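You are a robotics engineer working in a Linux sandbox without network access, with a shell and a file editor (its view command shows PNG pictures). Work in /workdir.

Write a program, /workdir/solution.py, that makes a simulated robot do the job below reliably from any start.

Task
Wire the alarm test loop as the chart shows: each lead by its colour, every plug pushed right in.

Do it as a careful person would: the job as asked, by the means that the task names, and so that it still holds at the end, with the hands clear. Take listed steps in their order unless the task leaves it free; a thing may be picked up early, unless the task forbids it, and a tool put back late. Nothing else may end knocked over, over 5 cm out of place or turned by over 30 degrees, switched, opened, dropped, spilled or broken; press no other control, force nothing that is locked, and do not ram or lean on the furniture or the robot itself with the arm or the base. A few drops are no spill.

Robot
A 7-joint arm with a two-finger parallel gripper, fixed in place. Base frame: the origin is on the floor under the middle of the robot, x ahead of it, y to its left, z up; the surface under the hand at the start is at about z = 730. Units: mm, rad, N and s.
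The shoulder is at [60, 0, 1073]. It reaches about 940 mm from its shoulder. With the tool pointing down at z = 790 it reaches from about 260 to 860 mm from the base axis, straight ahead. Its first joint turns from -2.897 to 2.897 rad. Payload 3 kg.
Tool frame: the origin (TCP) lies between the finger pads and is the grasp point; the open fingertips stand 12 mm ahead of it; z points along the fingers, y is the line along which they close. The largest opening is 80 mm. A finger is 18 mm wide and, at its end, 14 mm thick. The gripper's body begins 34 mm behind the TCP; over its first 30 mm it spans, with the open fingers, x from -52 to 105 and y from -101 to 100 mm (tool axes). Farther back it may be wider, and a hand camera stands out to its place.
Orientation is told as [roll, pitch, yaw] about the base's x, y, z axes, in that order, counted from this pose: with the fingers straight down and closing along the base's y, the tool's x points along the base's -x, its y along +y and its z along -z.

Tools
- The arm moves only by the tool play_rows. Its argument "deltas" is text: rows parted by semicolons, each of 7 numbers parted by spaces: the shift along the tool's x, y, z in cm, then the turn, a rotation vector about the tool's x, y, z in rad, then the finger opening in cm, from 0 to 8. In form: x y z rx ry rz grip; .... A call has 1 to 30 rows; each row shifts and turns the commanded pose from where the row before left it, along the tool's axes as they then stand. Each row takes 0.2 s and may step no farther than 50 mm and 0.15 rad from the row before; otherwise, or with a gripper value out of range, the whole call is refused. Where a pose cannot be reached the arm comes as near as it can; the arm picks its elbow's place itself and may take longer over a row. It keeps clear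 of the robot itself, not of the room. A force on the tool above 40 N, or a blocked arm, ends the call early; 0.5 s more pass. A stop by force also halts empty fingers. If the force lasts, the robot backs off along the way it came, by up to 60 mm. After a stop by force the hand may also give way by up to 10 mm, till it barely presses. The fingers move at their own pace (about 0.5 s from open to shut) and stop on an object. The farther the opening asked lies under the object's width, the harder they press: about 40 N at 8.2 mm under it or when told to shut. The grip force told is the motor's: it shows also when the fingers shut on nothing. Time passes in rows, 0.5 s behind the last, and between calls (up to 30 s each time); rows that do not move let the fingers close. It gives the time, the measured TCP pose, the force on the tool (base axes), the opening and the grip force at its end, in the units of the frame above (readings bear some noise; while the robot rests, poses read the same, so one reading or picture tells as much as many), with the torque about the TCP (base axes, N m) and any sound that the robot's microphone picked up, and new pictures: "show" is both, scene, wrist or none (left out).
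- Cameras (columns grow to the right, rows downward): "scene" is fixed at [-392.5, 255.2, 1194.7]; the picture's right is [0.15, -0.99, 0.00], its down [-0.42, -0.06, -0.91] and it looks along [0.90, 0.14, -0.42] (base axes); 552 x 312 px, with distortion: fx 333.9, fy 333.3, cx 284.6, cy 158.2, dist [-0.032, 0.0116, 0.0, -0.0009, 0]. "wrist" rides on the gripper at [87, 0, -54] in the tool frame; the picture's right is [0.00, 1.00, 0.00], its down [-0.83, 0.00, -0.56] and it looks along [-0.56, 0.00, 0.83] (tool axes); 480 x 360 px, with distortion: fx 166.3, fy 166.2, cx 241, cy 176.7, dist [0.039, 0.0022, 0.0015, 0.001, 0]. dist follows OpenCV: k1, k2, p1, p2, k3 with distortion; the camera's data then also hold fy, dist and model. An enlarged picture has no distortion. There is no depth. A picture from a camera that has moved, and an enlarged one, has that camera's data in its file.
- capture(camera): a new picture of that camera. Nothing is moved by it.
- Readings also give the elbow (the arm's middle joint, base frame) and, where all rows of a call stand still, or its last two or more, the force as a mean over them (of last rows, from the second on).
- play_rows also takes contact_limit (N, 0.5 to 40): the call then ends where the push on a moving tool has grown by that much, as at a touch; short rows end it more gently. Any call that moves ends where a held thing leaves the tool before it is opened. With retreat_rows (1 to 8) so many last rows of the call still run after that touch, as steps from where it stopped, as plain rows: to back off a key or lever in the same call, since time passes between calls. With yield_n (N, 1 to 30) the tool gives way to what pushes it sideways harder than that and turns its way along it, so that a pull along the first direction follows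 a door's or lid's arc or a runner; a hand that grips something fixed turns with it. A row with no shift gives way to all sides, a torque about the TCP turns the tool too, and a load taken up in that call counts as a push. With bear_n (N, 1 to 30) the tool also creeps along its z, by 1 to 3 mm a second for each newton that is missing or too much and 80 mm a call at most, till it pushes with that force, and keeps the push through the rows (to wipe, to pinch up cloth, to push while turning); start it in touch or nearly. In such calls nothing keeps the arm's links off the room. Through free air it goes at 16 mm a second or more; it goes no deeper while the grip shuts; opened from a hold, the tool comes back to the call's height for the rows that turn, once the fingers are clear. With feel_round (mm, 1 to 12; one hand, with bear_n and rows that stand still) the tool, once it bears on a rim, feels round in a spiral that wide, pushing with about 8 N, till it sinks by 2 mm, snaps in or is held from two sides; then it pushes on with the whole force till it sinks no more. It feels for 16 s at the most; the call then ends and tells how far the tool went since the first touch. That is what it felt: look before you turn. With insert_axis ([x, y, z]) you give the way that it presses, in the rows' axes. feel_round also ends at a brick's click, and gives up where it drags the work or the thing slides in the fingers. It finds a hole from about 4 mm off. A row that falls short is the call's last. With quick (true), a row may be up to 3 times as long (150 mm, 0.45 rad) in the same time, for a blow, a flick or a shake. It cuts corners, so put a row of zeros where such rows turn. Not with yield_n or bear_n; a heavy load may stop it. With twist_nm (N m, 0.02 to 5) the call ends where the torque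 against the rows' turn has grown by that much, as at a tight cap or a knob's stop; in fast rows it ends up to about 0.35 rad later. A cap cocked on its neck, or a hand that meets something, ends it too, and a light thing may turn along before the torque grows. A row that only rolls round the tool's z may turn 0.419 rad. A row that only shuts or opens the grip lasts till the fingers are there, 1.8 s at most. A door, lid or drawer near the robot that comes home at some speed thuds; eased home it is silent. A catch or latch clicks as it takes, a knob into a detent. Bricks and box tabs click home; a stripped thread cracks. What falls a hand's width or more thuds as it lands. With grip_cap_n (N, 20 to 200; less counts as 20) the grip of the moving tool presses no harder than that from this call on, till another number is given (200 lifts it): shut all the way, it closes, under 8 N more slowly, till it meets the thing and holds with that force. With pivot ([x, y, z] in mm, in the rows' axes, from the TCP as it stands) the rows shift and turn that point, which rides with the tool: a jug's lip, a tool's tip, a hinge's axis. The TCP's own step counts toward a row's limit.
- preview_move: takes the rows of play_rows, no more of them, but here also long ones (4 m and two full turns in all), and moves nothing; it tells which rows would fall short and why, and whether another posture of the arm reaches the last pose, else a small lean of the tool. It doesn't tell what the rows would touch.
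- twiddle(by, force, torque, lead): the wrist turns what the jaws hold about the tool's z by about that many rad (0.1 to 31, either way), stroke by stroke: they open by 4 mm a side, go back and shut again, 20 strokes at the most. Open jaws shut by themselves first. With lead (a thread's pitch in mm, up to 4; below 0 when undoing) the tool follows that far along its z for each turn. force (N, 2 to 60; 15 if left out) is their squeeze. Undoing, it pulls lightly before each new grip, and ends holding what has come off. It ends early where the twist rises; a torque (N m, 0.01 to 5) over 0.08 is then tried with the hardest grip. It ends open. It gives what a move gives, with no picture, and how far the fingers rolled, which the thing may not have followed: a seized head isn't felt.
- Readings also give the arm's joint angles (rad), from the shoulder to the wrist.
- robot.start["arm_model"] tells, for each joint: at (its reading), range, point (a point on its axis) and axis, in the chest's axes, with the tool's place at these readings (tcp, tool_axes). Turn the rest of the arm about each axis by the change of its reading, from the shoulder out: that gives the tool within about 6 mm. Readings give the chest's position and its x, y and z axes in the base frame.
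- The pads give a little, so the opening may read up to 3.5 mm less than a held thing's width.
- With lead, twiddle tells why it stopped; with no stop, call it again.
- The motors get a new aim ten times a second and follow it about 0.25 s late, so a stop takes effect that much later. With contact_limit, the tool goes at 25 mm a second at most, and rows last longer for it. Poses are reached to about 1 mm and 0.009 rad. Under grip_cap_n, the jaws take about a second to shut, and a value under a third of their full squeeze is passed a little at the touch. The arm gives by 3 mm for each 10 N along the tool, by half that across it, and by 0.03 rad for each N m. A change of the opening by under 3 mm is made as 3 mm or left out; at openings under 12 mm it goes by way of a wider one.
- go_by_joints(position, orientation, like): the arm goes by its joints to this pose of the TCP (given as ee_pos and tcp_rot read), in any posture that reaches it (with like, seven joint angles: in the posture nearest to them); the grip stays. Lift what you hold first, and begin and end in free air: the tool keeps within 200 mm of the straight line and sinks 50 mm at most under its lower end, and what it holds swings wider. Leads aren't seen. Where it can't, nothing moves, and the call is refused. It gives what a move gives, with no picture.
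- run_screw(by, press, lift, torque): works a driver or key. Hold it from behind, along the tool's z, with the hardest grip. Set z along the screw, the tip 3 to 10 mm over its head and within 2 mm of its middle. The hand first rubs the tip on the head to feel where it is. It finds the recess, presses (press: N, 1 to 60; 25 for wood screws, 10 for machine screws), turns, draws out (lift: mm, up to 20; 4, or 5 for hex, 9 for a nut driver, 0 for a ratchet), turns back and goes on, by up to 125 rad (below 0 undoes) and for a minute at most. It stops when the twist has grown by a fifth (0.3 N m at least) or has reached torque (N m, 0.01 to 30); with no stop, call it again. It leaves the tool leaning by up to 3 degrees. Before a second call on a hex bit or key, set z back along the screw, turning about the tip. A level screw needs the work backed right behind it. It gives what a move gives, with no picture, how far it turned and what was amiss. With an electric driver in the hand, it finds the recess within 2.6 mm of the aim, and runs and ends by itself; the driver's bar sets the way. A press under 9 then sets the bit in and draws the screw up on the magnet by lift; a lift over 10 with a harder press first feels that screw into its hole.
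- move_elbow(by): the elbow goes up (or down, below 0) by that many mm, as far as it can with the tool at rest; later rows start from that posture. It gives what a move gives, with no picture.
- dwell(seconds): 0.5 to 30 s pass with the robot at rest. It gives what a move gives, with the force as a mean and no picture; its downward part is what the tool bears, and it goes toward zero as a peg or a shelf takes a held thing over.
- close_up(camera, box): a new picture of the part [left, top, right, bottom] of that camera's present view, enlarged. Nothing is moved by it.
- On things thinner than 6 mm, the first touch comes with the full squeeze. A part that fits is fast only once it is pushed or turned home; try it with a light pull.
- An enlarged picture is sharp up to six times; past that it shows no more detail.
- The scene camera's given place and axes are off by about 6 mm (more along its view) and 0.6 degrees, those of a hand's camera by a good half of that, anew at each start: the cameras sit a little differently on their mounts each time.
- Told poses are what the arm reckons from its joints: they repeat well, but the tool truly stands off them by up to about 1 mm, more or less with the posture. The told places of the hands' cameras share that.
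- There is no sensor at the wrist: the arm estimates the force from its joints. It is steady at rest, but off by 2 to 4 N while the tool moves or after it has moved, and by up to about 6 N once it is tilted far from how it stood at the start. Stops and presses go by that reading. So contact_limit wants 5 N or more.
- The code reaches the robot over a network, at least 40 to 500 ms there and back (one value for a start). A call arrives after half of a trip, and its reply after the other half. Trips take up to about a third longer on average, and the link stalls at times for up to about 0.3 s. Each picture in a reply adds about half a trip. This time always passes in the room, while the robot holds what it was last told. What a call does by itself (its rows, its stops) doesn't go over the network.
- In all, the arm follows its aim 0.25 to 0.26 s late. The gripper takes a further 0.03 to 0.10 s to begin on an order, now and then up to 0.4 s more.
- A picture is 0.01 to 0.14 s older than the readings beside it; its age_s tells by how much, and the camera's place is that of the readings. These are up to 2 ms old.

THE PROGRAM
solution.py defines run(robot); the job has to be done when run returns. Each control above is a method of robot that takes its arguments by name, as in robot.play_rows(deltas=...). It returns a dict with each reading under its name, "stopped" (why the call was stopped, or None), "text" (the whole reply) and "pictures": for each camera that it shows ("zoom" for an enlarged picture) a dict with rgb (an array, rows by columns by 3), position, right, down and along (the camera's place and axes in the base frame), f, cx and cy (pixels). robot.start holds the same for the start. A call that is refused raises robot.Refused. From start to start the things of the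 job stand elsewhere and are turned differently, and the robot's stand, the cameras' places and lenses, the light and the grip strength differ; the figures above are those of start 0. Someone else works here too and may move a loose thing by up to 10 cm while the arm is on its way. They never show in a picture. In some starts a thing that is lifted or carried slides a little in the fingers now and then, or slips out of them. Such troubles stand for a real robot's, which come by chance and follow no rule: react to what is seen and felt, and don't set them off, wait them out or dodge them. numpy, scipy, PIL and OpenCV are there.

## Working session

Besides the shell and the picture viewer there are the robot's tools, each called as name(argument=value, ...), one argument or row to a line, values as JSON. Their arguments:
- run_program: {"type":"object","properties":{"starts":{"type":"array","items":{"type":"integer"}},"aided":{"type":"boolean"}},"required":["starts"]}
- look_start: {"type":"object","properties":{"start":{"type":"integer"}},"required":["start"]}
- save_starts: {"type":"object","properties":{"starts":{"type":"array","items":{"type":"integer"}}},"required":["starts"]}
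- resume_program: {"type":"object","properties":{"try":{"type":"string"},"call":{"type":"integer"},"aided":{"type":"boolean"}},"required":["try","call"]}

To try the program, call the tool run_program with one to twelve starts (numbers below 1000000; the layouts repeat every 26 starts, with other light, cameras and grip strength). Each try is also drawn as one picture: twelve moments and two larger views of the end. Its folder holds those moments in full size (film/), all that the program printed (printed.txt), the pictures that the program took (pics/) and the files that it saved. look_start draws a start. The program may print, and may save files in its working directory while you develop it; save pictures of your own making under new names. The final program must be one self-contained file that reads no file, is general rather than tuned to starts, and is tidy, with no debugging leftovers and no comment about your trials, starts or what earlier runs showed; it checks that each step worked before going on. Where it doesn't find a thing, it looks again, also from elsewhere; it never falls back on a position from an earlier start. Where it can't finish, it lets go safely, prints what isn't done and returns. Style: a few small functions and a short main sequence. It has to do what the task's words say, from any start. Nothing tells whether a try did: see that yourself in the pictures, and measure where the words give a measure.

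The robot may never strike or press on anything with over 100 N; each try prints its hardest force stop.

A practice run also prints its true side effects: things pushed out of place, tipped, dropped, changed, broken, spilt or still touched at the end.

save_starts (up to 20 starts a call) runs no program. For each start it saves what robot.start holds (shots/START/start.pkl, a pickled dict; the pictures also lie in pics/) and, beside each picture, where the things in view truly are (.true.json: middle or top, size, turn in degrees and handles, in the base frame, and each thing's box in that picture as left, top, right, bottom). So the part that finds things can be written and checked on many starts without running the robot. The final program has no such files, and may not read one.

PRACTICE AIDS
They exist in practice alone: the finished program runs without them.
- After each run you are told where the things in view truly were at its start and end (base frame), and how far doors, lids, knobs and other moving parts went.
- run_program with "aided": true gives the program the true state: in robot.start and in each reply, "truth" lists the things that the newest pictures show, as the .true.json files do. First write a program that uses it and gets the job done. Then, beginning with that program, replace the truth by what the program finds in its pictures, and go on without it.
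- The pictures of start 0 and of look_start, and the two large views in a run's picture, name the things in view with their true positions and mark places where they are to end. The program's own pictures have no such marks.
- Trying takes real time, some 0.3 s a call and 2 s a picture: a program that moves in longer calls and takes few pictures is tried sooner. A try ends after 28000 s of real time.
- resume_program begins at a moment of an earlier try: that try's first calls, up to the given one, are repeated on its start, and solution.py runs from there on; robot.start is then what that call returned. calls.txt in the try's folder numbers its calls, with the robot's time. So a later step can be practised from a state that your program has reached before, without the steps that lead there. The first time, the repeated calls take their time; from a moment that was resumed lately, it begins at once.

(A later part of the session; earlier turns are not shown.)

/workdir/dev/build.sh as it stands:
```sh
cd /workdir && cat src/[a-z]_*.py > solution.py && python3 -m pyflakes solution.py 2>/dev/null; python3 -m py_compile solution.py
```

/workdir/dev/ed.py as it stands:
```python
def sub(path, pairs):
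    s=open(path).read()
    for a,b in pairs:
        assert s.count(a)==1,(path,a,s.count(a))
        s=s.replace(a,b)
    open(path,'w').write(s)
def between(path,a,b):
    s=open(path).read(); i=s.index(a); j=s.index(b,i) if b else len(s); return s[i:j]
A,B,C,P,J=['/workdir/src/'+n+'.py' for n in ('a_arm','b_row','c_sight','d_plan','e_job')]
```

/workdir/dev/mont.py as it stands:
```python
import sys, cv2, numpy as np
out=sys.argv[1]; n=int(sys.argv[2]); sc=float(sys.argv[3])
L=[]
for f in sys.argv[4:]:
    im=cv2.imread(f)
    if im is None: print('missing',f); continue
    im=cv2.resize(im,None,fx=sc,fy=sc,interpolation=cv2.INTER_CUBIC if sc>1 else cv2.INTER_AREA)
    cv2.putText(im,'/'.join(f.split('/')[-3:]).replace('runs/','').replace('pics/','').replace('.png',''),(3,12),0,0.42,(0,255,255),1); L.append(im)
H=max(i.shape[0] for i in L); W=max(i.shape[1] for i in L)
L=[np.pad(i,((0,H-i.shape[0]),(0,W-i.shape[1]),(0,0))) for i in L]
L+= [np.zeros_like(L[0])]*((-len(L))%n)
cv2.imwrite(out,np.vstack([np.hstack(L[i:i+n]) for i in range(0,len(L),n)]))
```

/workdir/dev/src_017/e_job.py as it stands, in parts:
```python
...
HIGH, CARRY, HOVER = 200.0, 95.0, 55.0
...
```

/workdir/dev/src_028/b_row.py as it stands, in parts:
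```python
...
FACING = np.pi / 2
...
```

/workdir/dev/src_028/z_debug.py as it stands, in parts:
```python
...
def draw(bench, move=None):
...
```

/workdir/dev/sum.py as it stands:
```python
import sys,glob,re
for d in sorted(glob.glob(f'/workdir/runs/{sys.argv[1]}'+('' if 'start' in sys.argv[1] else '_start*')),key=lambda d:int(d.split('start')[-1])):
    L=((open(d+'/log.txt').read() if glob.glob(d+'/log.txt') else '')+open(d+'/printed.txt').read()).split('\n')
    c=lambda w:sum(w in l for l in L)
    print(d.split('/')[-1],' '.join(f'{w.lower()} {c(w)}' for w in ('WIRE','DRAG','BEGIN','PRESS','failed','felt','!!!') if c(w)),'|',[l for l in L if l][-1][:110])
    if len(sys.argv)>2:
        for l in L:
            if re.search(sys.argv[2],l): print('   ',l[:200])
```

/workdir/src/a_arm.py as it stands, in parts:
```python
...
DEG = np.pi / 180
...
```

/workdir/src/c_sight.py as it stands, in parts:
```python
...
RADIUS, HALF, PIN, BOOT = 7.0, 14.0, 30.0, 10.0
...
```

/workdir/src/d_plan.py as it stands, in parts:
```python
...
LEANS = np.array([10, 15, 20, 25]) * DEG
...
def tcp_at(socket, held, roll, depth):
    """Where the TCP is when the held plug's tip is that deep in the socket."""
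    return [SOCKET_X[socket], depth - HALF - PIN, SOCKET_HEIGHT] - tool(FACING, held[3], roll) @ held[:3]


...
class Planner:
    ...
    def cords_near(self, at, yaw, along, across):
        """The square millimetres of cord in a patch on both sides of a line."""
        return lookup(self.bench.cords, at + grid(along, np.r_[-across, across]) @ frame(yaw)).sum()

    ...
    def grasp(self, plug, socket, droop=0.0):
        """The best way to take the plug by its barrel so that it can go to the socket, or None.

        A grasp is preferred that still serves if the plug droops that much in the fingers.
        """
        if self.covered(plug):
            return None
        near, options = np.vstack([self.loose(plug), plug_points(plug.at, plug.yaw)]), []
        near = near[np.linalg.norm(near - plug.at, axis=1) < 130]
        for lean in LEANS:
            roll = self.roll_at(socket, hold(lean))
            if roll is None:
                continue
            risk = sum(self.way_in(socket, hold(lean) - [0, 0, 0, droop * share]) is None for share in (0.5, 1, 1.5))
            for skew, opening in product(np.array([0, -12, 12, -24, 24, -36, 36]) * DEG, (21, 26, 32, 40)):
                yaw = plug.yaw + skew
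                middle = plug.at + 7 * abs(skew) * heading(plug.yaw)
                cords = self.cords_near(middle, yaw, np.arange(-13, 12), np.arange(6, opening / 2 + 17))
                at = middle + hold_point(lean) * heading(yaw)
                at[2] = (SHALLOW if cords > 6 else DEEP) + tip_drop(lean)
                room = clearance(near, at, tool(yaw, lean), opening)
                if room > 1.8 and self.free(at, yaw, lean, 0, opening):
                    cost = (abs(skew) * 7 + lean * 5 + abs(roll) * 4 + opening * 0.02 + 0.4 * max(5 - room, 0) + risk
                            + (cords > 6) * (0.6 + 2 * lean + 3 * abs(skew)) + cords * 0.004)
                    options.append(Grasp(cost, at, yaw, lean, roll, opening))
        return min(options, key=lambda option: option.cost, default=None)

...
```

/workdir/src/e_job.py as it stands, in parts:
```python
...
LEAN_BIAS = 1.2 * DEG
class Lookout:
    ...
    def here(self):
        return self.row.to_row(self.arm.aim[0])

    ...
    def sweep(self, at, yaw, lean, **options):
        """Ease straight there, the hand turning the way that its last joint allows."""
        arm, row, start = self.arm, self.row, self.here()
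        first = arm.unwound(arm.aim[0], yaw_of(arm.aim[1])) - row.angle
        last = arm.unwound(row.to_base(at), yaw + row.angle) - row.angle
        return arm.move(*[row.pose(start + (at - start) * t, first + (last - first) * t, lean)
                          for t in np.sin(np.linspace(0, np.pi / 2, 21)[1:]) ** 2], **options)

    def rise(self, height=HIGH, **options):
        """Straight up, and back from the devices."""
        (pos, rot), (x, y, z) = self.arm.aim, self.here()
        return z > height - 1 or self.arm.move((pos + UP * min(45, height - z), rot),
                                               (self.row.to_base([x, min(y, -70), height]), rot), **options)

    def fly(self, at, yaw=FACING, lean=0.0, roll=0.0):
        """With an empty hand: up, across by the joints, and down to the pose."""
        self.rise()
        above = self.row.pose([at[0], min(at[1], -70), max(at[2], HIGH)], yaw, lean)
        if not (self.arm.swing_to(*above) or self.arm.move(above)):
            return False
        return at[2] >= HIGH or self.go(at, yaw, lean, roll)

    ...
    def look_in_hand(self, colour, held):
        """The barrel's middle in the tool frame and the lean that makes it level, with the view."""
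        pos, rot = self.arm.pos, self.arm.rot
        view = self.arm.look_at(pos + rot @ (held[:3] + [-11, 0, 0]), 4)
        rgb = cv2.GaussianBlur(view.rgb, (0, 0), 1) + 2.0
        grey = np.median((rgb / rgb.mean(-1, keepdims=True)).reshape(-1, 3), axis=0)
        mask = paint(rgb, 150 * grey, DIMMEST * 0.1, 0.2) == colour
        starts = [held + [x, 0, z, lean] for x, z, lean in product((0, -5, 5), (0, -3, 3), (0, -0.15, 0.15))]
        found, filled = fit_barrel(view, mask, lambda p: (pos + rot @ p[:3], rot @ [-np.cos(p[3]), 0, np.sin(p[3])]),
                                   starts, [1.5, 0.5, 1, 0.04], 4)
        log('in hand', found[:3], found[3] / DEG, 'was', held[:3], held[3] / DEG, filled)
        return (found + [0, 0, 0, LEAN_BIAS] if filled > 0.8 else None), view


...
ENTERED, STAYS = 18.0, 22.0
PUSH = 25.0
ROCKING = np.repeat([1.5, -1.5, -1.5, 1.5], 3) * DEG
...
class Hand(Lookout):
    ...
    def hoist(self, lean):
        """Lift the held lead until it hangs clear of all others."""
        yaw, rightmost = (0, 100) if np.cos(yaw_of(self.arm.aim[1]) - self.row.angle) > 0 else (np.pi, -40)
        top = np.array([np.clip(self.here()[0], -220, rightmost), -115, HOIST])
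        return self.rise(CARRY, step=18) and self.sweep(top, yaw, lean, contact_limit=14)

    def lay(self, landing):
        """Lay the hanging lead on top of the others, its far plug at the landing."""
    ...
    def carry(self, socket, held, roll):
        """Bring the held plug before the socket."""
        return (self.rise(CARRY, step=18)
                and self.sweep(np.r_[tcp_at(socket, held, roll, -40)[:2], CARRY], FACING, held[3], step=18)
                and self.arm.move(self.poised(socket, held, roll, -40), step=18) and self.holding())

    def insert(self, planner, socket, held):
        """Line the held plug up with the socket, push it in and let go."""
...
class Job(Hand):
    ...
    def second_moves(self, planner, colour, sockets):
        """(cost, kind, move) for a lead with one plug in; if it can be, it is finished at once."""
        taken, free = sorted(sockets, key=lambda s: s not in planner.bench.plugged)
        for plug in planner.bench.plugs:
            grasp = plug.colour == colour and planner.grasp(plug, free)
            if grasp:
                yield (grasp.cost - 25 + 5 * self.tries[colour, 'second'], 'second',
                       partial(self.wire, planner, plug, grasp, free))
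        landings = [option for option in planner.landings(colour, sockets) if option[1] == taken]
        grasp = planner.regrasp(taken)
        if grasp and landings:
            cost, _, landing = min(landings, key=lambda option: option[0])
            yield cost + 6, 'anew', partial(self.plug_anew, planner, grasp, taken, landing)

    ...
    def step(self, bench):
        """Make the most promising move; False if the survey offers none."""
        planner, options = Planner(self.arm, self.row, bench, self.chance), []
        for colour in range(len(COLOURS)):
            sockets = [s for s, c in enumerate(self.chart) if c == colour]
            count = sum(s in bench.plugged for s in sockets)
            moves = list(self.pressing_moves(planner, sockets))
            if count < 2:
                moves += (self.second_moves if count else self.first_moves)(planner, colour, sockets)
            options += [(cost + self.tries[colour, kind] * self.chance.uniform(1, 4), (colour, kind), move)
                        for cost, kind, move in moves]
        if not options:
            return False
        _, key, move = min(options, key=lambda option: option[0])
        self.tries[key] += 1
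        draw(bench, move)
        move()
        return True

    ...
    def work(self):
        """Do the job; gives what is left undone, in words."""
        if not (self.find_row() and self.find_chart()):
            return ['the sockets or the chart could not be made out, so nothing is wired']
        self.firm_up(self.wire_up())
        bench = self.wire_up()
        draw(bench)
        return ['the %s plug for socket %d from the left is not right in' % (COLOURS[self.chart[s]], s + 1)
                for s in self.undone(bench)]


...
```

View /workdir/dev/m.png

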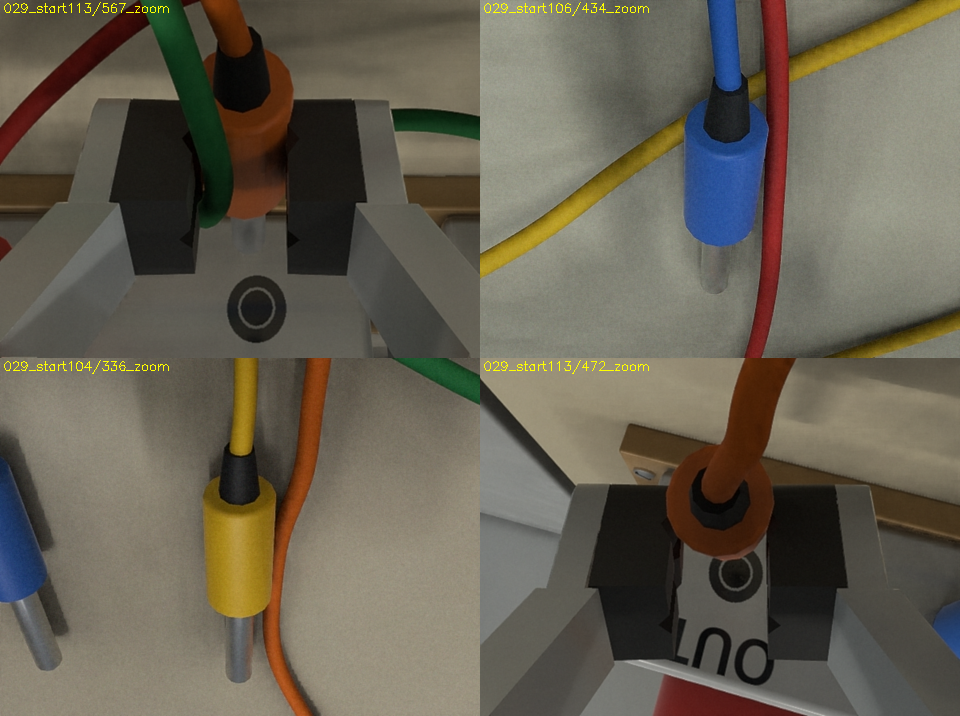

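```bash
cd /workdir && cat > dev/x8.py <<'EOF'
import sys; sys.path.insert(0,'/workdir/dev')
from ed import *
sub(P,[("""        near = near[np.linalg.norm(near - plug.at, axis=1) < 130]
""","""        near = near[np.linalg.norm(near - plug.at, axis=1) < 130]
        hugged = self.cords_near(plug.at, plug.yaw, np.arange(-HALF, HALF), np.arange(RADIUS + 1, RADIUS + 6))
"""),
("+ cords * 0.004)","+ cords * 0.004 + hugged * 0.02)")])
sub(J,[("""        return (found + [0, 0, 0, LEAN_BIAS] if filled > 0.8 else None), view
""","""        between_pads = (abs(found[:3] - [-2, 0, 10]) < [12, 4, 9]).all()
        return (found + [0, 0, 0, LEAN_BIAS] if filled > 0.8 and between_pads else None), view
"""),
("PUSH = 25.0","PUSH, TUG = 25.0, 14.0"),
("return self.rise(CARRY, step=18) and self.sweep(top, yaw, lean, contact_limit=14)",
 "return self.rise(CARRY, step=10, contact_limit=TUG) and self.sweep(top, yaw, lean, contact_limit=TUG)"),
("""        return (self.rise(CARRY, step=18)
                and self.sweep(np.r_[tcp_at(socket, held, roll, -40)[:2], CARRY], FACING, held[3], step=18)
""","""        return (self.rise(CARRY, step=10, contact_limit=TUG)
                and self.sweep(np.r_[tcp_at(socket, held, roll, -40)[:2], CARRY], FACING, held[3], contact_limit=TUG)
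"""),
("""            self.rise(CARRY, step=18)
            self.sweep(np.r_[at[:2], CARRY], yaw, LEANS[0], step=18)
""","""            if np.linalg.norm((self.here() - at)[:2]) > 50:
                self.rise(CARRY, step=18)
                self.sweep(np.r_[at[:2], CARRY], yaw, LEANS[0], step=18)
"""),
("grasp.cost - 25 + 5 * self.tries[colour, 'second']","grasp.cost - 25 + 12 * self.tries[colour, 'second']"),
("""        _, key, move = min(options, key=lambda option: option[0])
        self.tries[key] += 1
""","""        _, (colour, kind), move = min(options, key=lambda option: option[0])
        self.tries[colour, kind] += 1
        if kind in ('first', 'anew'):
            self.tries[colour, 'second'] = 0
"""),
("""        draw(bench)
""","""        self.fly((-20, -130, 300), lean=5 * DEG)
        draw(bench)
"""),
])
EOF
python3 dev/x8.py && sh dev/build.sh; grep -n "def sweep" -A8 src/e_job.py
```

```text
21:    def sweep(self, at, yaw, lean, **options):
22-        """Ease straight there, the hand turning the way that its last joint allows."""
23-        arm, row, start = self.arm, self.row, self.here()
24-        first = arm.unwound(arm.aim[0], yaw_of(arm.aim[1])) - row.angle
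25-        last = arm.unwound(row.to_base(at), yaw + row.angle) - row.angle
26-        return arm.move(*[row.pose(start + (at - start) * t, first + (last - first) * t, lean)
27-                          for t in np.sin(np.linspace(0, np.pi / 2, 21)[1:]) ** 2], **options)
28-
29-    def rise(self, height=HIGH, **options):
```

run_program(
  starts=[116,117,118,119,120,121,122,123,124,125,126,127],
)

```text
start 116: the program ran to its end; ended at 1059 s after 544 calls; force stops 0; side effects: none; picture: runs/030_start116/film.png
truly, at the start (base frame, mm): red lead middle [354.0, 399.0, 734.0]; red plug middle [119.0, 379.0, 737.0], turned 94.0 degrees; red plug middle [590.0, 410.0, 737.0], turned 93.0 degrees; yellow lead middle [518.0, 348.0, 735.0]; yellow plug middle [318.0, 464.0, 737.0], turned 61.0 degrees; yellow plug middle [731.0, 335.0, 737.0], turned 116.0 degrees; green lead middle [546.0, 489.0, 733.0]; green plug middle [311.0, 485.0, 737.0], turned 88.0 degrees; green plug middle [782.0, 500.0, 737.0], turned 92.0 degrees; blue lead middle [360.0, 305.0, 733.0]; blue plug middle [125.0, 288.0, 737.0], turned 94.0 degrees; blue plug middle [593.0, 339.0, 737.0], turned 103.0 degrees; orange lead middle [459.0, 421.0, 733.0]; orange plug middle [228.0, 374.0, 737.0], turned 99.0 degrees; orange plug middle [690.0, 472.0, 737.0], turned 102.0 degrees
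truly, at the end (base frame, mm): red lead middle [324.0, 423.0, 743.0]; red plug middle [165.0, 516.0, 761.0], turned -1.0 degrees; red plug middle [489.0, 516.0, 761.0], turned -180.0 degrees; yellow lead middle [256.0, 389.0, 743.0]; yellow plug middle [223.0, 516.0, 761.0], turned 0.0 degrees; yellow plug middle [298.0, 516.0, 761.0], turned -180.0 degrees; green lead middle [461.0, 397.0, 742.0]; green plug middle [564.0, 516.0, 761.0], turned 0.0 degrees; green plug middle [356.0, 516.0, 761.0], turned 180.0 degrees; blue lead middle [648.0, 390.0, 741.0]; blue plug middle [697.0, 516.0, 761.0], turned 0.0 degrees; blue plug middle [622.0, 516.0, 761.0], turned 180.0 degrees; orange lead middle [598.0, 431.0, 750.0]; orange plug middle [431.0, 516.0, 761.0], turned 0.0 degrees; orange plug middle [755.0, 516.0, 761.0], turned 4.0 degrees

start 117: the program ran to its end; ended at 993 s after 531 calls; force stops 1, the hardest at 40 N; side effects: none; picture: runs/030_start117/film.png
truly, at the start (base frame, mm): red lead middle [380.0, 437.0, 733.0]; red plug middle [144.0, 455.0, 737.0], turned 85.0 degrees; red plug middle [615.0, 416.0, 737.0], turned 85.0 degrees; yellow lead middle [553.0, 298.0, 733.0]; yellow plug middle [318.0, 281.0, 737.0], turned 99.0 degrees; yellow plug middle [789.0, 303.0, 737.0], turned 91.0 degrees; green lead middle [503.0, 490.0, 733.0]; green plug middle [267.0, 491.0, 737.0], turned 90.0 degrees; green plug middle [739.0, 491.0, 737.0], turned 90.0 degrees; blue lead middle [468.0, 312.0, 733.0]; blue plug middle [233.0, 296.0, 737.0], turned 97.0 degrees; blue plug middle [704.0, 327.0, 737.0], turned 94.0 degrees; orange lead middle [510.0, 410.0, 733.0]; orange plug middle [275.0, 436.0, 737.0], turned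 84.0 degrees; orange plug middle [745.0, 386.0, 737.0], turned 84.0 degrees
truly, at the end (base frame, mm): red lead middle [326.0, 423.0, 746.0]; red plug middle [489.0, 516.0, 761.0], turned 0.0 degrees; red plug middle [165.0, 516.0, 761.0], turned -180.0 degrees; yellow lead middle [279.0, 392.0, 742.0]; yellow plug middle [298.0, 516.0, 761.0], turned 0.0 degrees; yellow plug middle [223.0, 516.0, 761.0], turned 180.0 degrees; green lead middle [457.0, 397.0, 745.0]; green plug middle [356.0, 516.0, 761.0], turned -180.0 degrees; green plug middle [564.0, 516.0, 761.0], turned 0.0 degrees; blue lead middle [652.0, 389.0, 741.0]; blue plug middle [622.0, 516.0, 761.0], turned 0.0 degrees; blue plug middle [697.0, 516.0, 761.0], turned -180.0 degrees; orange lead middle [597.0, 423.0, 750.0]; orange plug middle [755.0, 516.0, 761.0], turned 1.0 degrees; orange plug middle [431.0, 516.0, 761.0], turned 0.0 degrees

start 118: the program ran to its end; ended at 1049 s after 543 calls; force stops 1, the hardest at 40 N; side effects: none; picture: runs/030_start118/film.png
truly, at the start (base frame, mm): red lead middle [355.0, 452.0, 733.0]; red plug middle [122.0, 418.0, 737.0], turned 98.0 degrees; red plug middle [588.0, 486.0, 737.0], turned 91.0 degrees; yellow lead middle [483.0, 290.0, 733.0]; yellow plug middle [247.0, 280.0, 737.0], turned 93.0 degrees; yellow plug middle [718.0, 301.0, 737.0], turned 93.0 degrees; green lead middle [500.0, 373.0, 733.0]; green plug middle [264.0, 367.0, 737.0], turned 92.0 degrees; green plug middle [736.0, 381.0, 737.0], turned 92.0 degrees; blue lead middle [394.0, 308.0, 733.0]; blue plug middle [158.0, 296.0, 737.0], turned 93.0 degrees; blue plug middle [629.0, 322.0, 737.0], turned 93.0 degrees; orange lead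 middle [447.0, 460.0, 734.0]; orange plug middle [220.0, 467.0, 737.0], turned 106.0 degrees; orange plug middle [667.0, 473.0, 737.0], turned 117.0 degrees
truly, at the end (base frame, mm): red lead middle [326.0, 426.0, 741.0]; red plug middle [165.0, 516.0, 761.0], turned 0.0 degrees; red plug middle [489.0, 516.0, 761.0], turned 180.0 degrees; yellow lead middle [263.0, 388.0, 743.0]; yellow plug middle [298.0, 516.0, 761.0], turned 0.0 degrees; yellow plug middle [223.0, 516.0, 761.0], turned 180.0 degrees; green lead middle [454.0, 397.0, 746.0]; green plug middle [356.0, 516.0, 761.0], turned 180.0 degrees; green plug middle [564.0, 516.0, 761.0], turned 0.0 degrees; blue lead middle [634.0, 395.0, 741.0]; blue plug middle [697.0, 516.0, 761.0], turned 0.0 degrees; blue plug middle [622.0, 516.0, 761.0], turned 180.0 degrees; orange lead middle [597.0, 424.0, 748.0]; orange plug middle [755.0, 516.0, 761.0], turned 0.0 degrees; orange plug middle [431.0, 516.0, 761.0], turned 180.0 degrees

start 119: the program ran to its end; ended at 928 s after 510 calls; force stops 0; side effects: none; picture: runs/030_start119/film.png
truly, at the start (base frame, mm): red lead middle [519.0, 493.0, 733.0]; red plug middle [284.0, 500.0, 737.0], turned 88.0 degrees; red plug middle [755.0, 486.0, 737.0], turned 88.0 degrees; yellow lead middle [450.0, 291.0, 733.0]; yellow plug middle [214.0, 298.0, 737.0], turned 88.0 degrees; yellow plug middle [686.0, 285.0, 737.0], turned 88.0 degrees; green lead middle [524.0, 342.0, 733.0]; green plug middle [288.0, 352.0, 737.0], turned 88.0 degrees; green plug middle [760.0, 333.0, 737.0], turned 88.0 degrees; blue lead middle [389.0, 433.0, 733.0]; blue plug middle [157.0, 429.0, 737.0], turned 82.0 degrees; blue plug middle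 [621.0, 472.0, 737.0], turned 92.0 degrees; orange lead middle [522.0, 389.0, 734.0]; orange plug middle [312.0, 474.0, 737.0], turned 59.0 degrees; orange plug middle [742.0, 418.0, 737.0], turned 113.0 degrees
truly, at the end (base frame, mm): red lead middle [325.0, 422.0, 749.0]; red plug middle [165.0, 516.0, 761.0], turned 0.0 degrees; red plug middle [489.0, 516.0, 761.0], turned -180.0 degrees; yellow lead middle [294.0, 399.0, 742.0]; yellow plug middle [223.0, 516.0, 761.0], turned 0.0 degrees; yellow plug middle [298.0, 516.0, 761.0], turned -180.0 degrees; green lead middle [461.0, 396.0, 742.0]; green plug middle [356.0, 516.0, 761.0], turned 0.0 degrees; green plug middle [564.0, 516.0, 761.0], turned -180.0 degrees; blue lead middle [663.0, 389.0, 741.0]; blue plug middle [697.0, 516.0, 761.0], turned 0.0 degrees; blue plug middle [622.0, 516.0, 761.0], turned -180.0 degrees; orange lead middle [597.0, 423.0, 748.0]; orange plug middle [431.0, 516.0, 761.0], turned 0.0 degrees; orange plug middle [755.0, 516.0, 761.0], turned -180.0 degrees

start 120: the program ran to its end; ended at 1163 s after 527 calls; force stops 0; side effects: none; picture: runs/030_start120/film.png
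truly, at the start (base frame, mm): red lead middle [325.0, 418.0, 734.0]; red plug middle [552.0, 467.0, 737.0], turned 113.0 degrees; yellow lead middle [452.0, 280.0, 733.0]; yellow plug middle [216.0, 287.0, 737.0], turned 88.0 degrees; yellow plug middle [688.0, 274.0, 737.0], turned 88.0 degrees; green lead middle [464.0, 431.0, 734.0]; green plug middle [241.0, 496.0, 737.0], turned 83.0 degrees; green plug middle [691.0, 398.0, 737.0], turned 93.0 degrees; blue lead middle [377.0, 360.0, 733.0]; blue plug middle [613.0, 350.0, 737.0], turned 87.0 degrees; orange lead middle [427.0, 437.0, 733.0]; orange plug middle [194.0, 456.0, 737.0], turned 90.0 degrees; orange plug middle [660.0, 449.0, 737.0], turned 95.0 degrees
truly, at the end (base frame, mm): red lead middle [276.0, 424.0, 742.0]; red plug middle [115.0, 516.0, 761.0], turned 0.0 degrees; red plug middle [439.0, 516.0, 761.0], turned -180.0 degrees; yellow lead middle [239.0, 395.0, 742.0]; yellow plug middle [173.0, 516.0, 761.0], turned 0.0 degrees; yellow plug middle [248.0, 516.0, 761.0], turned -180.0 degrees; green lead middle [413.0, 397.0, 744.0]; green plug middle [306.0, 516.0, 761.0], turned 0.0 degrees; green plug middle [514.0, 516.0, 761.0], turned -180.0 degrees; blue lead middle [615.0, 389.0, 745.0]; blue plug middle [572.0, 516.0, 761.0], turned 180.0 degrees; blue plug middle [647.0, 516.0, 761.0], turned 0.0 degrees; orange lead middle [542.0, 426.0, 743.0]; orange plug middle [705.0, 516.0, 761.0], turned 0.0 degrees; orange plug middle [381.0, 516.0, 761.0], turned -180.0 degrees

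start 121: the program ran to its end; ended at 1480 s after 779 calls; force stops 0; side effects: none; picture: runs/030_start121/film.png
truly, at the start (base frame, mm): red lead middle [280.0, 467.0, 733.0]; red plug middle [47.0, 480.0, 737.0], turned 92.0 degrees; red plug middle [511.0, 469.0, 737.0], turned 103.0 degrees; yellow lead middle [307.0, 286.0, 733.0]; yellow plug middle [71.0, 286.0, 737.0], turned 90.0 degrees; yellow plug middle [543.0, 288.0, 737.0], turned 90.0 degrees; green lead middle [357.0, 390.0, 733.0]; green plug middle [121.0, 387.0, 737.0], turned 91.0 degrees; green plug middle [593.0, 394.0, 737.0], turned 91.0 degrees; blue lead middle [399.0, 351.0, 733.0]; blue plug middle [163.0, 347.0, 737.0], turned 91.0 degrees; blue plug middle [635.0, 357.0, 737.0], turned 91.0 degrees; orange lead middle [356.0, 472.0, 734.0]; orange plug middle [125.0, 432.0, 737.0], turned 91.0 degrees; orange plug middle [587.0, 506.0, 737.0], turned 88.0 degrees
truly, at the end (base frame, mm): red lead middle [227.0, 422.0, 751.0]; red plug middle [389.0, 516.0, 761.0], turned 0.0 degrees; red plug middle [65.0, 516.0, 761.0], turned 180.0 degrees; yellow lead middle [184.0, 394.0, 741.0]; yellow plug middle [123.0, 516.0, 761.0], turned 0.0 degrees; yellow plug middle [198.0, 516.0, 761.0], turned -180.0 degrees; green lead middle [389.0, 404.0, 748.0]; green plug middle [256.0, 516.0, 761.0], turned 179.0 degrees; green plug middle [464.0, 516.0, 761.0], turned 1.0 degrees; blue lead middle [542.0, 388.0, 752.0]; blue plug middle [522.0, 516.0, 761.0], turned 180.0 degrees; blue plug middle [597.0, 516.0, 761.0], turned 0.0 degrees; orange lead middle [495.0, 424.0, 749.0]; orange plug middle [655.0, 516.0, 761.0], turned 0.0 degrees; orange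 plug middle [331.0, 516.0, 761.0], turned -180.0 degrees

start 122: the program ran to its end; ended at 925 s after 513 calls; force stops 0; side effects: none; picture: runs/030_start122/film.png
truly, at the start (base frame, mm): red lead middle [391.0, 493.0, 733.0]; red plug middle [156.0, 478.0, 737.0], turned 93.0 degrees; red plug middle [627.0, 505.0, 737.0], turned 93.0 degrees; yellow lead middle [474.0, 299.0, 733.0]; yellow plug middle [243.0, 346.0, 737.0], turned 70.0 degrees; yellow plug middle [709.0, 282.0, 737.0], turned 87.0 degrees; green lead middle [379.0, 345.0, 733.0]; green plug middle [151.0, 289.0, 737.0], turned 101.0 degrees; green plug middle [611.0, 382.0, 737.0], turned 89.0 degrees; blue lead middle [316.0, 342.0, 733.0]; blue plug middle [80.0, 355.0, 737.0], turned 85.0 degrees; blue plug middle [550.0, 318.0, 737.0], turned 83.0 degrees; orange lead middle [488.0, 452.0, 733.0]; orange plug middle [253.0, 477.0, 737.0], turned 85.0 degrees; orange plug middle [723.0, 430.0, 737.0], turned 84.0 degrees
truly, at the end (base frame, mm): red lead middle [277.0, 424.0, 742.0]; red plug middle [115.0, 516.0, 761.0], turned 0.0 degrees; red plug middle [439.0, 516.0, 761.0], turned -180.0 degrees; yellow lead middle [219.0, 389.0, 742.0]; yellow plug middle [248.0, 516.0, 761.0], turned 0.0 degrees; yellow plug middle [173.0, 516.0, 761.0], turned 180.0 degrees; green lead middle [416.0, 396.0, 743.0]; green plug middle [514.0, 516.0, 761.0], turned 0.0 degrees; green plug middle [306.0, 516.0, 761.0], turned 180.0 degrees; blue lead middle [621.0, 390.0, 742.0]; blue plug middle [647.0, 516.0, 761.0], turned 0.0 degrees; blue plug middle [572.0, 516.0, 761.0], turned 180.0 degrees; orange lead middle [545.0, 426.0, 741.0]; orange plug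 middle [381.0, 516.0, 761.0], turned 0.0 degrees; orange plug middle [705.0, 516.0, 761.0], turned 180.0 degrees

start 123: the program ran to its end; ended at 964 s after 516 calls; force stops 0; side effects: none; picture: runs/030_start123/film.png
truly, at the start (base frame, mm): red lead middle [371.0, 477.0, 733.0]; red plug middle [139.0, 496.0, 737.0], turned 94.0 degrees; red plug middle [603.0, 466.0, 737.0], turned 96.0 degrees; yellow lead middle [467.0, 304.0, 733.0]; yellow plug middle [231.0, 294.0, 737.0], turned 93.0 degrees; yellow plug middle [703.0, 316.0, 737.0], turned 93.0 degrees; green lead middle [453.0, 381.0, 733.0]; green plug middle [217.0, 384.0, 737.0], turned 89.0 degrees; green plug middle [689.0, 380.0, 737.0], turned 89.0 degrees; blue lead middle [349.0, 332.0, 733.0]; blue plug middle [113.0, 339.0, 737.0], turned 88.0 degrees; blue plug middle [585.0, 326.0, 737.0], turned 88.0 degrees; orange lead middle [460.0, 465.0, 734.0]; orange plug middle [231.0, 473.0, 737.0], turned 70.0 degrees; orange plug middle [691.0, 505.0, 737.0], turned 95.0 degrees; yellow dust cap middle [-15.0, 370.0, 744.0], turned 0.0 degrees
truly, at the end (base frame, mm): red lead middle [274.0, 428.0, 744.0]; red plug middle [439.0, 516.0, 761.0], turned -180.0 degrees; red plug middle [115.0, 516.0, 761.0], turned 0.0 degrees; yellow lead middle [245.0, 400.0, 743.0]; yellow plug middle [248.0, 516.0, 761.0], turned 0.0 degrees; yellow plug middle [173.0, 516.0, 761.0], turned 180.0 degrees; green lead middle [415.0, 397.0, 742.0]; green plug middle [306.0, 516.0, 761.0], turned 0.0 degrees; green plug middle [514.0, 516.0, 761.0], turned -180.0 degrees; blue lead middle [622.0, 389.0, 742.0]; blue plug middle [572.0, 516.0, 761.0], turned 0.0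 degrees; blue plug middle [647.0, 516.0, 761.0], turned -180.0 degrees; orange lead middle [543.0, 429.0, 745.0]; orange plug middle [705.0, 516.0, 761.0], turned -180.0 degrees; orange plug middle [381.0, 516.0, 761.0], turned 0.0 degrees

start 124: the program ran to its end; ended at 876 s after 493 calls; force stops 0; side effects: none; picture: runs/030_start124/film.png
truly, at the start (base frame, mm): red lead middle [358.0, 445.0, 733.0]; red plug middle [123.0, 430.0, 737.0], turned 94.0 degrees; red plug middle [594.0, 459.0, 737.0], turned 94.0 degrees; yellow lead middle [470.0, 295.0, 733.0]; yellow plug middle [234.0, 298.0, 737.0], turned 90.0 degrees; yellow plug middle [706.0, 295.0, 737.0], turned 90.0 degrees; green lead middle [542.0, 372.0, 734.0]; green plug middle [309.0, 356.0, 737.0], turned 100.0 degrees; green plug middle [776.0, 362.0, 737.0], turned 90.0 degrees; blue lead middle [434.0, 365.0, 733.0]; blue plug middle [209.0, 376.0, 737.0], turned 107.0 degrees; blue plug middle [660.0, 345.0, 737.0], turned 100.0 degrees; orange lead middle [443.0, 491.0, 733.0]; orange plug middle [208.0, 503.0, 737.0], turned 87.0 degrees; orange plug middle [679.0, 481.0, 737.0], turned 87.0 degrees
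truly, at the end (base frame, mm): red lead middle [326.0, 425.0, 742.0]; red plug middle [165.0, 516.0, 761.0], turned 0.0 degrees; red plug middle [489.0, 516.0, 761.0], turned -180.0 degrees; yellow lead middle [297.0, 401.0, 742.0]; yellow plug middle [298.0, 516.0, 761.0], turned 0.0 degrees; yellow plug middle [223.0, 516.0, 761.0], turned -180.0 degrees; green lead middle [465.0, 396.0, 742.0]; green plug middle [356.0, 516.0, 761.0], turned 0.0 degrees; green plug middle [564.0, 516.0, 761.0], turned 180.0 degrees; blue lead middle [670.0, 389.0, 743.0]; blue plug middle [622.0, 516.0, 761.0], turned 0.0 degrees; blue plug middle [697.0, 516.0, 761.0], turned -180.0 degrees; orange lead middle [597.0, 428.0, 744.0]; orange plug middle [431.0, 516.0, 761.0], turned -180.0 degrees; orange plug middle [755.0, 516.0, 761.0], turned 0.0 degrees

start 125: the program ran to its end; ended at 1334 s after 719 calls; force stops 0; side effects: none; picture: runs/030_start125/film.png
truly, at the start (base frame, mm): red lead middle [409.0, 400.0, 733.0]; red plug middle [173.0, 395.0, 737.0], turned 91.0 degrees; red plug middle [642.0, 427.0, 737.0], turned 106.0 degrees; yellow lead middle [425.0, 284.0, 733.0]; yellow plug middle [189.0, 283.0, 737.0], turned 91.0 degrees; yellow plug middle [661.0, 287.0, 737.0], turned 91.0 degrees; green lead middle [507.0, 428.0, 733.0]; green plug middle [278.0, 485.0, 737.0], turned 76.0 degrees; green plug middle [737.0, 374.0, 737.0], turned 77.0 degrees; blue lead middle [398.0, 329.0, 733.0]; blue plug middle [162.0, 335.0, 737.0], turned 89.0 degrees; blue plug middle [634.0, 325.0, 737.0], turned 89.0 degrees; orange lead middle [396.0, 498.0, 733.0]; orange plug middle [160.0, 496.0, 737.0], turned 91.0 degrees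; orange plug middle [632.0, 502.0, 737.0], turned 91.0 degrees; yellow dust cap middle [35.0, 370.0, 744.0], turned 0.0 degrees
truly, at the end (base frame, mm): red lead middle [328.0, 423.0, 742.0]; red plug middle [165.0, 516.0, 761.0], turned -1.0 degrees; red plug middle [489.0, 516.0, 761.0], turned -180.0 degrees; yellow lead middle [293.0, 400.0, 744.0]; yellow plug middle [223.0, 516.0, 761.0], turned 0.0 degrees; yellow plug middle [298.0, 516.0, 761.0], turned -180.0 degrees; green lead middle [457.0, 395.0, 746.0]; green plug middle [356.0, 516.0, 761.0], turned 180.0 degrees; green plug middle [564.0, 516.0, 761.0], turned -177.0 degrees; blue lead middle [658.0, 388.0, 740.0]; blue plug middle [622.0, 516.0, 761.0], turned 0.0 degrees; blue plug middle [697.0, 516.0, 761.0], turned 180.0 degrees; orange lead middle [597.0, 425.0, 746.0]; orange plug middle [755.0, 516.0, 761.0], turned 0.0 degrees; orange plug middle [431.0, 516.0, 761.0], turned 180.0 degrees

start 126: the program ran to its end; ended at 957 s after 493 calls; force stops 0; side effects: none; picture: runs/030_start126/film.png
truly, at the start (base frame, mm): red lead middle [377.0, 446.0, 733.0]; red plug middle [144.0, 422.0, 737.0], turned 96.0 degrees; red plug middle [603.0, 404.0, 739.0], turned 65.0 degrees; yellow lead middle [526.0, 300.0, 733.0]; yellow plug middle [291.0, 278.0, 737.0], turned 96.0 degrees; yellow plug middle [761.0, 325.0, 737.0], turned 96.0 degrees; green lead middle [433.0, 385.0, 733.0]; green plug middle [197.0, 380.0, 737.0], turned 91.0 degrees; green plug middle [669.0, 391.0, 737.0], turned 92.0 degrees; blue lead middle [425.0, 324.0, 733.0]; blue plug middle [189.0, 322.0, 737.0], turned 91.0 degrees; blue plug middle [661.0, 328.0, 737.0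], turned 91.0 degrees; orange lead middle [540.0, 473.0, 734.0]; orange plug middle [308.0, 432.0, 737.0], turned 100.0 degrees; orange plug middle [774.0, 505.0, 737.0], turned 98.0 degrees
truly, at the end (base frame, mm): red lead middle [326.0, 421.0, 750.0]; red plug middle [165.0, 516.0, 761.0], turned -178.0 degrees; red plug middle [489.0, 516.0, 761.0], turned 0.0 degrees; yellow lead middle [309.0, 429.0, 742.0]; yellow plug middle [298.0, 516.0, 761.0], turned 0.0 degrees; yellow plug middle [223.0, 516.0, 761.0], turned 180.0 degrees; green lead middle [463.0, 396.0, 742.0]; green plug middle [564.0, 516.0, 761.0], turned 0.0 degrees; green plug middle [356.0, 516.0, 761.0], turned -180.0 degrees; blue lead middle [671.0, 390.0, 742.0]; blue plug middle [697.0, 516.0, 761.0], turned 0.0 degrees; blue plug middle [622.0, 516.0, 761.0], turned -180.0 degrees; orange lead middle [595.0, 425.0, 742.0]; orange plug middle [755.0, 516.0, 761.0], turned 1.0 degrees; orange plug middle [431.0, 516.0, 761.0], turned -180.0 degrees

start 127: the program ran to its end; ended at 1012 s after 555 calls; force stops 1, the hardest at 48 N; side effects: none; picture: runs/030_start127/film.png
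truly, at the start (base frame, mm): red lead middle [303.0, 510.0, 733.0]; red plug middle [67.0, 508.0, 737.0], turned 91.0 degrees; red plug middle [532.0, 469.0, 737.0], turned 69.0 degrees; yellow lead middle [464.0, 338.0, 733.0]; yellow plug middle [228.0, 333.0, 737.0], turned 91.0 degrees; yellow plug middle [700.0, 344.0, 737.0], turned 91.0 degrees; green lead middle [413.0, 423.0, 733.0]; green plug middle [177.0, 429.0, 737.0], turned 89.0 degrees; green plug middle [649.0, 418.0, 737.0], turned 89.0 degrees; blue lead middle [336.0, 367.0, 733.0]; blue plug middle [100.0, 366.0, 737.0], turned 90.0 degrees; blue plug middle [572.0, 369.0, 737.0], turned 90.0 degrees; orange lead middle [429.0, 531.0, 733.0]; orange plug middle [193.0, 540.0, 737.0], turned 88.0 degrees; orange plug middle [665.0, 523.0, 737.0], turned 88.0 degrees
truly, at the end (base frame, mm): red lead middle [276.0, 475.0, 741.0]; red plug middle [439.0, 566.0, 761.0], turned 0.0 degrees; red plug middle [115.0, 566.0, 761.0], turned 180.0 degrees; yellow lead middle [214.0, 439.0, 742.0]; yellow plug middle [248.0, 566.0, 761.0], turned 0.0 degrees; yellow plug middle [173.0, 566.0, 761.0], turned 180.0 degrees; green lead middle [403.0, 447.0, 746.0]; green plug middle [306.0, 566.0, 761.0], turned 180.0 degrees; green plug middle [514.0, 566.0, 761.0], turned 0.0 degrees; blue lead middle [604.0, 438.0, 743.0]; blue plug middle [647.0, 566.0, 761.0], turned 0.0 degrees; blue plug middle [572.0, 566.0, 761.0], turned 180.0 degrees; orange lead middle [543.0, 470.0, 752.0]; orange plug middle [381.0, 566.0, 761.0], turned 1.0 degrees; orange plug middle [705.0, 566.0, 761.0], turned -180.0 degrees
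```

```bash
cd /workdir; python3 dev/sum.py 030 'failed|no snap|way (None|False)|ANEW|PRESS|hooked|!!!.*F at|thud' | cut -c1-130; for s in 117 118 127; do grep -B4 -A2 'F at' runs/030_start$s/log.txt | cut -c1-170; echo; done
```

```text
030_start116 wire 11 drag 2 failed 1 | 1059 gaps [-0.4 -1.1 -0.9 -1.2 -1.4 -0.8 -0.2 -1.4 -1.5 -1.0]
    556 way False
    589 failed None
030_start117 wire 10 drag 1 press 1 felt 1 !!! 3 | 993 gaps [-0.3 -0.9 -1.0 -0.0 -1.0 -0.6 -0.6 -2.3 -2.7 -1.7]
    141 !!! {'stopped': 'stopped in row 1: F at 40 N ; '} [564.5 499.0 767.1] [0.7 1.2 -1.1]
    141 no snap
    152 #2 PRESS_IN c0.0 z40 [90.0 15.0 0.0] 24 6 3.31
030_start118 wire 11 drag 2 failed 1 felt 1 !!! 3 | 1048 gaps [0.0 -0.6 -0.6 -0.4 -1.3 -0.6 -1.2 -2.4 -2.4 -2.0]
    320 !!! {'stopped': 'stopped in row 2: F at 40 N ; '} [355.5 505.1 778.9] [0.7 1.3 -1.3]
    323 way False
    323 failed None
030_start119 wire 10 drag 2 felt 1 !!! 3 | 928 gaps [-0.9 -1.6 -1.6 -0.9 -1.9 -1.4 -0.6 -1.6 -1.7 -1.2]
030_start120 wire 10 drag 1 !!! 1 | 1163 gaps [-0.5 -1.1 -1.2 -0.3 -1.0 -0.5 -0.3 -1.1 -1.5 -0.9]
    626 #8 PLUG_ANEW c0.0 z40 [90.0 15.0 0.0] 24 6 green [-268.3 -170.0] -160.48
030_start121 wire 15 drag 9 press 1 failed 4 felt 1 !!! 8 | 1480 gaps [-0.1 -0.6 -0.5 -0.1 -1.3 -0.8 -0.6 -2.0 -2.6 -1.8]
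    146 no snap
    157 #2 PRESS_IN c0.0 z40 [90.0 15.0 0.0] 24 9 0
    404 failed stopped in row 5: the force on the tool changed by as much as was asked; the commanded pose now lies on the row's l
    747 hooked
    785 failed stopped in row 6: the force on the tool changed by as much as was asked; the commanded pose now lies on the row's l
    908 failed stopped in row 5: the force on the tool changed by as much as was asked; the commanded pose now lies on the row's l
    1111 way None
    1142 failed None
030_start122 wire 10 drag 2 | 925 gaps [-0.0 -0.6 -0.6 -0.6 -1.5 -0.9 -0.0 -1.3 -1.8 -1.1]
030_start123 wire 10 drag 2 | 964 gaps [-0.5 -0.9 -0.9 -0.4 -1.5 -0.8 -0.4 -2.0 -2.0 -1.2]
030_start124 wire 10 drag 1 felt 1 !!! 2 | 876 gaps [-0.2 -0.9 -1.0 -0.2 -1.0 -0.6 -0.5 -1.7 -2.1 -1.4]
030_start125 wire 13 drag 12 felt 1 !!! 2 | 1334 gaps [0.3 -0.4 -0.3 -0.3 -0.9 -0.4 0.2 -0.9 -1.2 -0.7]
030_start126 wire 10 drag 1 | 956 gaps [-0.3 -0.8 -0.9 -0.3 -1.0 -0.6 -0.9 -1.9 -2.1 -1.7]
030_start127 wire 11 drag 4 !!! 2 | 1012 gaps [-0.6 -1.1 -1.2 -0.4 -1.7 -1.1 -0.3 -1.5 -1.7 -1.1]
    185 !!! {'stopped': 'stopped in row 1: F at 48 N ; '} [489.4 439.3 757.3] [-6.0 -3.3 13.3]
137   push 4.70 of 21.34 [-3.6 -22.3 1.0] 0.03 None
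138   push 5.40 of 21.34 [-3.6 -19.9 0.2] 0.03 None
139   push 5.60 of 21.34 [-2.0 -22.8 0.5] -0.03 None
140   push 5.90 of 21.34 [-3.1 -24.9 0.9] -0.03 None
141 !!! {'stopped': 'stopped in row 1: F at 40 N ; '} [564.5 499.0 767.1] [0.7 1.2 -1.1]
141 no snap
152 seat 6 3.31 -0.02 0.91

310 in hand [3.3 0.3 17.0] 31.52 was [0.9 0.0 16.6] 25.00 0.95
310 way (30.0, np.float64(0.0))
316 !!! {'stopped': "stopped in row 14: the force on the tool changed by as much as was asked; the commanded pose now lies on the row's line, as far along as the tool got
316 entered 3.70 [1.9 1.7 -2.1]
320 !!! {'stopped': 'stopped in row 2: F at 40 N ; '} [355.5 505.1 778.9] [0.7 1.3 -1.3]
320 felt 35.25 [0.7 1.3 -1.3] None
323 in hand [-5204.1 405.5 4909.4] 404.94 was [3.3 0.3 17.0] 32.72 0.00

162   push 16.20 of 21.87 [-0.1 -20.7 1.4] 0.03 None
172 #3 WIRE red [83.0 -134.0] 0.00 c4.3 z18 [0.0 10.0 0.0] 26 5
180 again [0.4 -0.4 -0.0] 1.00
184 down [-0.6 0.7 -0.2] [0.4 0.8 0.6]
185 !!! {'stopped': 'stopped in row 1: F at 48 N ; '} [489.4 439.3 757.3] [-6.0 -3.3 13.3]
185 gap 2.30
196 #4 WIRE red [83.0 -116.0] 0.00 c2.6 z18 [0.0 10.0 0.0] 26 5
```

```bash
cd /workdir && grep -E '^[0-9]+ (#|failed|hooked)' runs/030_start121/log.txt | cut -c1-110; grep -B1 'way False' runs/030_start116/log.txt; python3 dev/mont.py dev/m.png 3 0.7 runs/030_start121/b0[0-9].png runs/030_start121/b1[0-9].png runs/030_start121/b2[0-3].png
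```

```text
29 #0 DRAG [93.9 -63.3 14.6] [90.0 6.0] [-0.0 -70.0 0.0]
63 #1 WIRE orange [-225.0 -88.0] -180.00 c7.6 z16 [-216.0 20.0 0.0] 40 9 orange [-84.9 -146.0] -164.13
157 #2 PRESS_IN c0.0 z40 [90.0 15.0 0.0] 24 9 0
193 #3 WIRE orange [-70.0 -135.0] -180.00 c2.7 z18 [-180.0 10.0 0.0] 26 4
242 #4 WIRE yellow [-279.5 -234.0] -180.00 c1.4 z15 [-180.0 10.0 0.0] 26 1 yellow [133.1 -176.0] -20.45
328 #5 WIRE yellow [131.9 -164.5] 2.37 c3.0 z18 [2.4 10.0 0.0] 26 2
385 #6 WIRE red [147.0 -121.8] -1.59 c5.4 z18 [-1.6 10.0 0.0] 26 0 red [77.3 -170.0] -19.52
404 failed stopped in row 5: the force on the tool changed by as much as was asked; the commanded pose now lie
426 #7 WIRE red [148.0 -126.0] 0.00 c4.5 z18 [0.0 10.0 0.0] 26 0 red [81.3 -158.0] -17.69
506 #8 WIRE red [65.5 -159.5] 4.12 c4.1 z18 [4.1 10.0 0.0] 26 5
553 #9 DRAG [168.7 -128.9 15.5] [105.0 14.0] [-40.0 0.0 0.0]
583 #10 WIRE blue [264.8 -140.0] 5.23 c2.3 z16 [5.2 20.0 0.0] 26 8 blue [-139.3 -158.0] -162.31
666 #11 WIRE blue [-131.4 -143.0] -160.57 c3.5 z18 [-160.6 10.0 0.0] 26 7
721 #12 DRAG [161.2 -121.6 14.6] [120.0 6.0] [-15.3 -37.0 0.0]
747 hooked
765 #13 WIRE green [209.3 -156.0] -13.66 c2.5 z18 [-13.7 10.0 0.0] 26 6 green [-275.9 -146.0] -164.13
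785 failed stopped in row 6: the force on the tool changed by as much as was asked; the commanded pose now lie
809 #14 WIRE green [240.8 -152.6] -6.17 c3.2 z18 [-6.2 10.0 0.0] 26 6 green [-275.9 -146.0] -164.13
826 #15 DRAG [193.9 -155.2 14.6] [105.0 6.0] [-40.0 0.0 0.0]
857 #16 DRAG [-160.7 -125.0 14.6] [15.0 6.0] [40.0 0.0 0.0]
889 #17 WIRE green [-176.2 -123.3] 161.03 c4.1 z18 [161.0 10.0 0.0] 26 6 green [-274.2 -152.0] -163.23
908 failed stopped in row 5: the force on the tool changed by as much as was asked; the commanded pose now lie
931 #18 DRAG [167.6 -165.9 14.6] [90.0 6.0] [-15.3 -37.0 0.0]
961 #19 DRAG [-133.7 -152.8 14.6] [90.0 6.0] [37.0 -15.3 0.0]
992 #20 DRAG [142.3 -224.0 14.6] [75.0 6.0] [-15.3 37.0 0.0]
1023 #21 DRAG [153.5 -181.5 14.6] [15.0 6.0] [-28.3 28.3 0.0]
1054 #22 WIRE green [-145.3 -128.8] 123.72 c3.8 z18 [123.7 10.0 0.0] 26 6 green [-274.2 -152.0] -163.23
1142 failed None
1168 #23 WIRE green [-207.9 -124.1] 118.89 c3.4 z18 [118.9 10.0 0.0] 26 6 green [-275.9 -146.0] -164.13
1249 #24 WIRE green [-232.8 -147.4] 126.88 c2.9 z18 [126.9 10.0 0.0] 26 3
1480 #25 END
556 in hand [12.9 1.5 4.8] 7.78 was [-2.1 0.0 10.2] 25.00 0.74
556 way False
```

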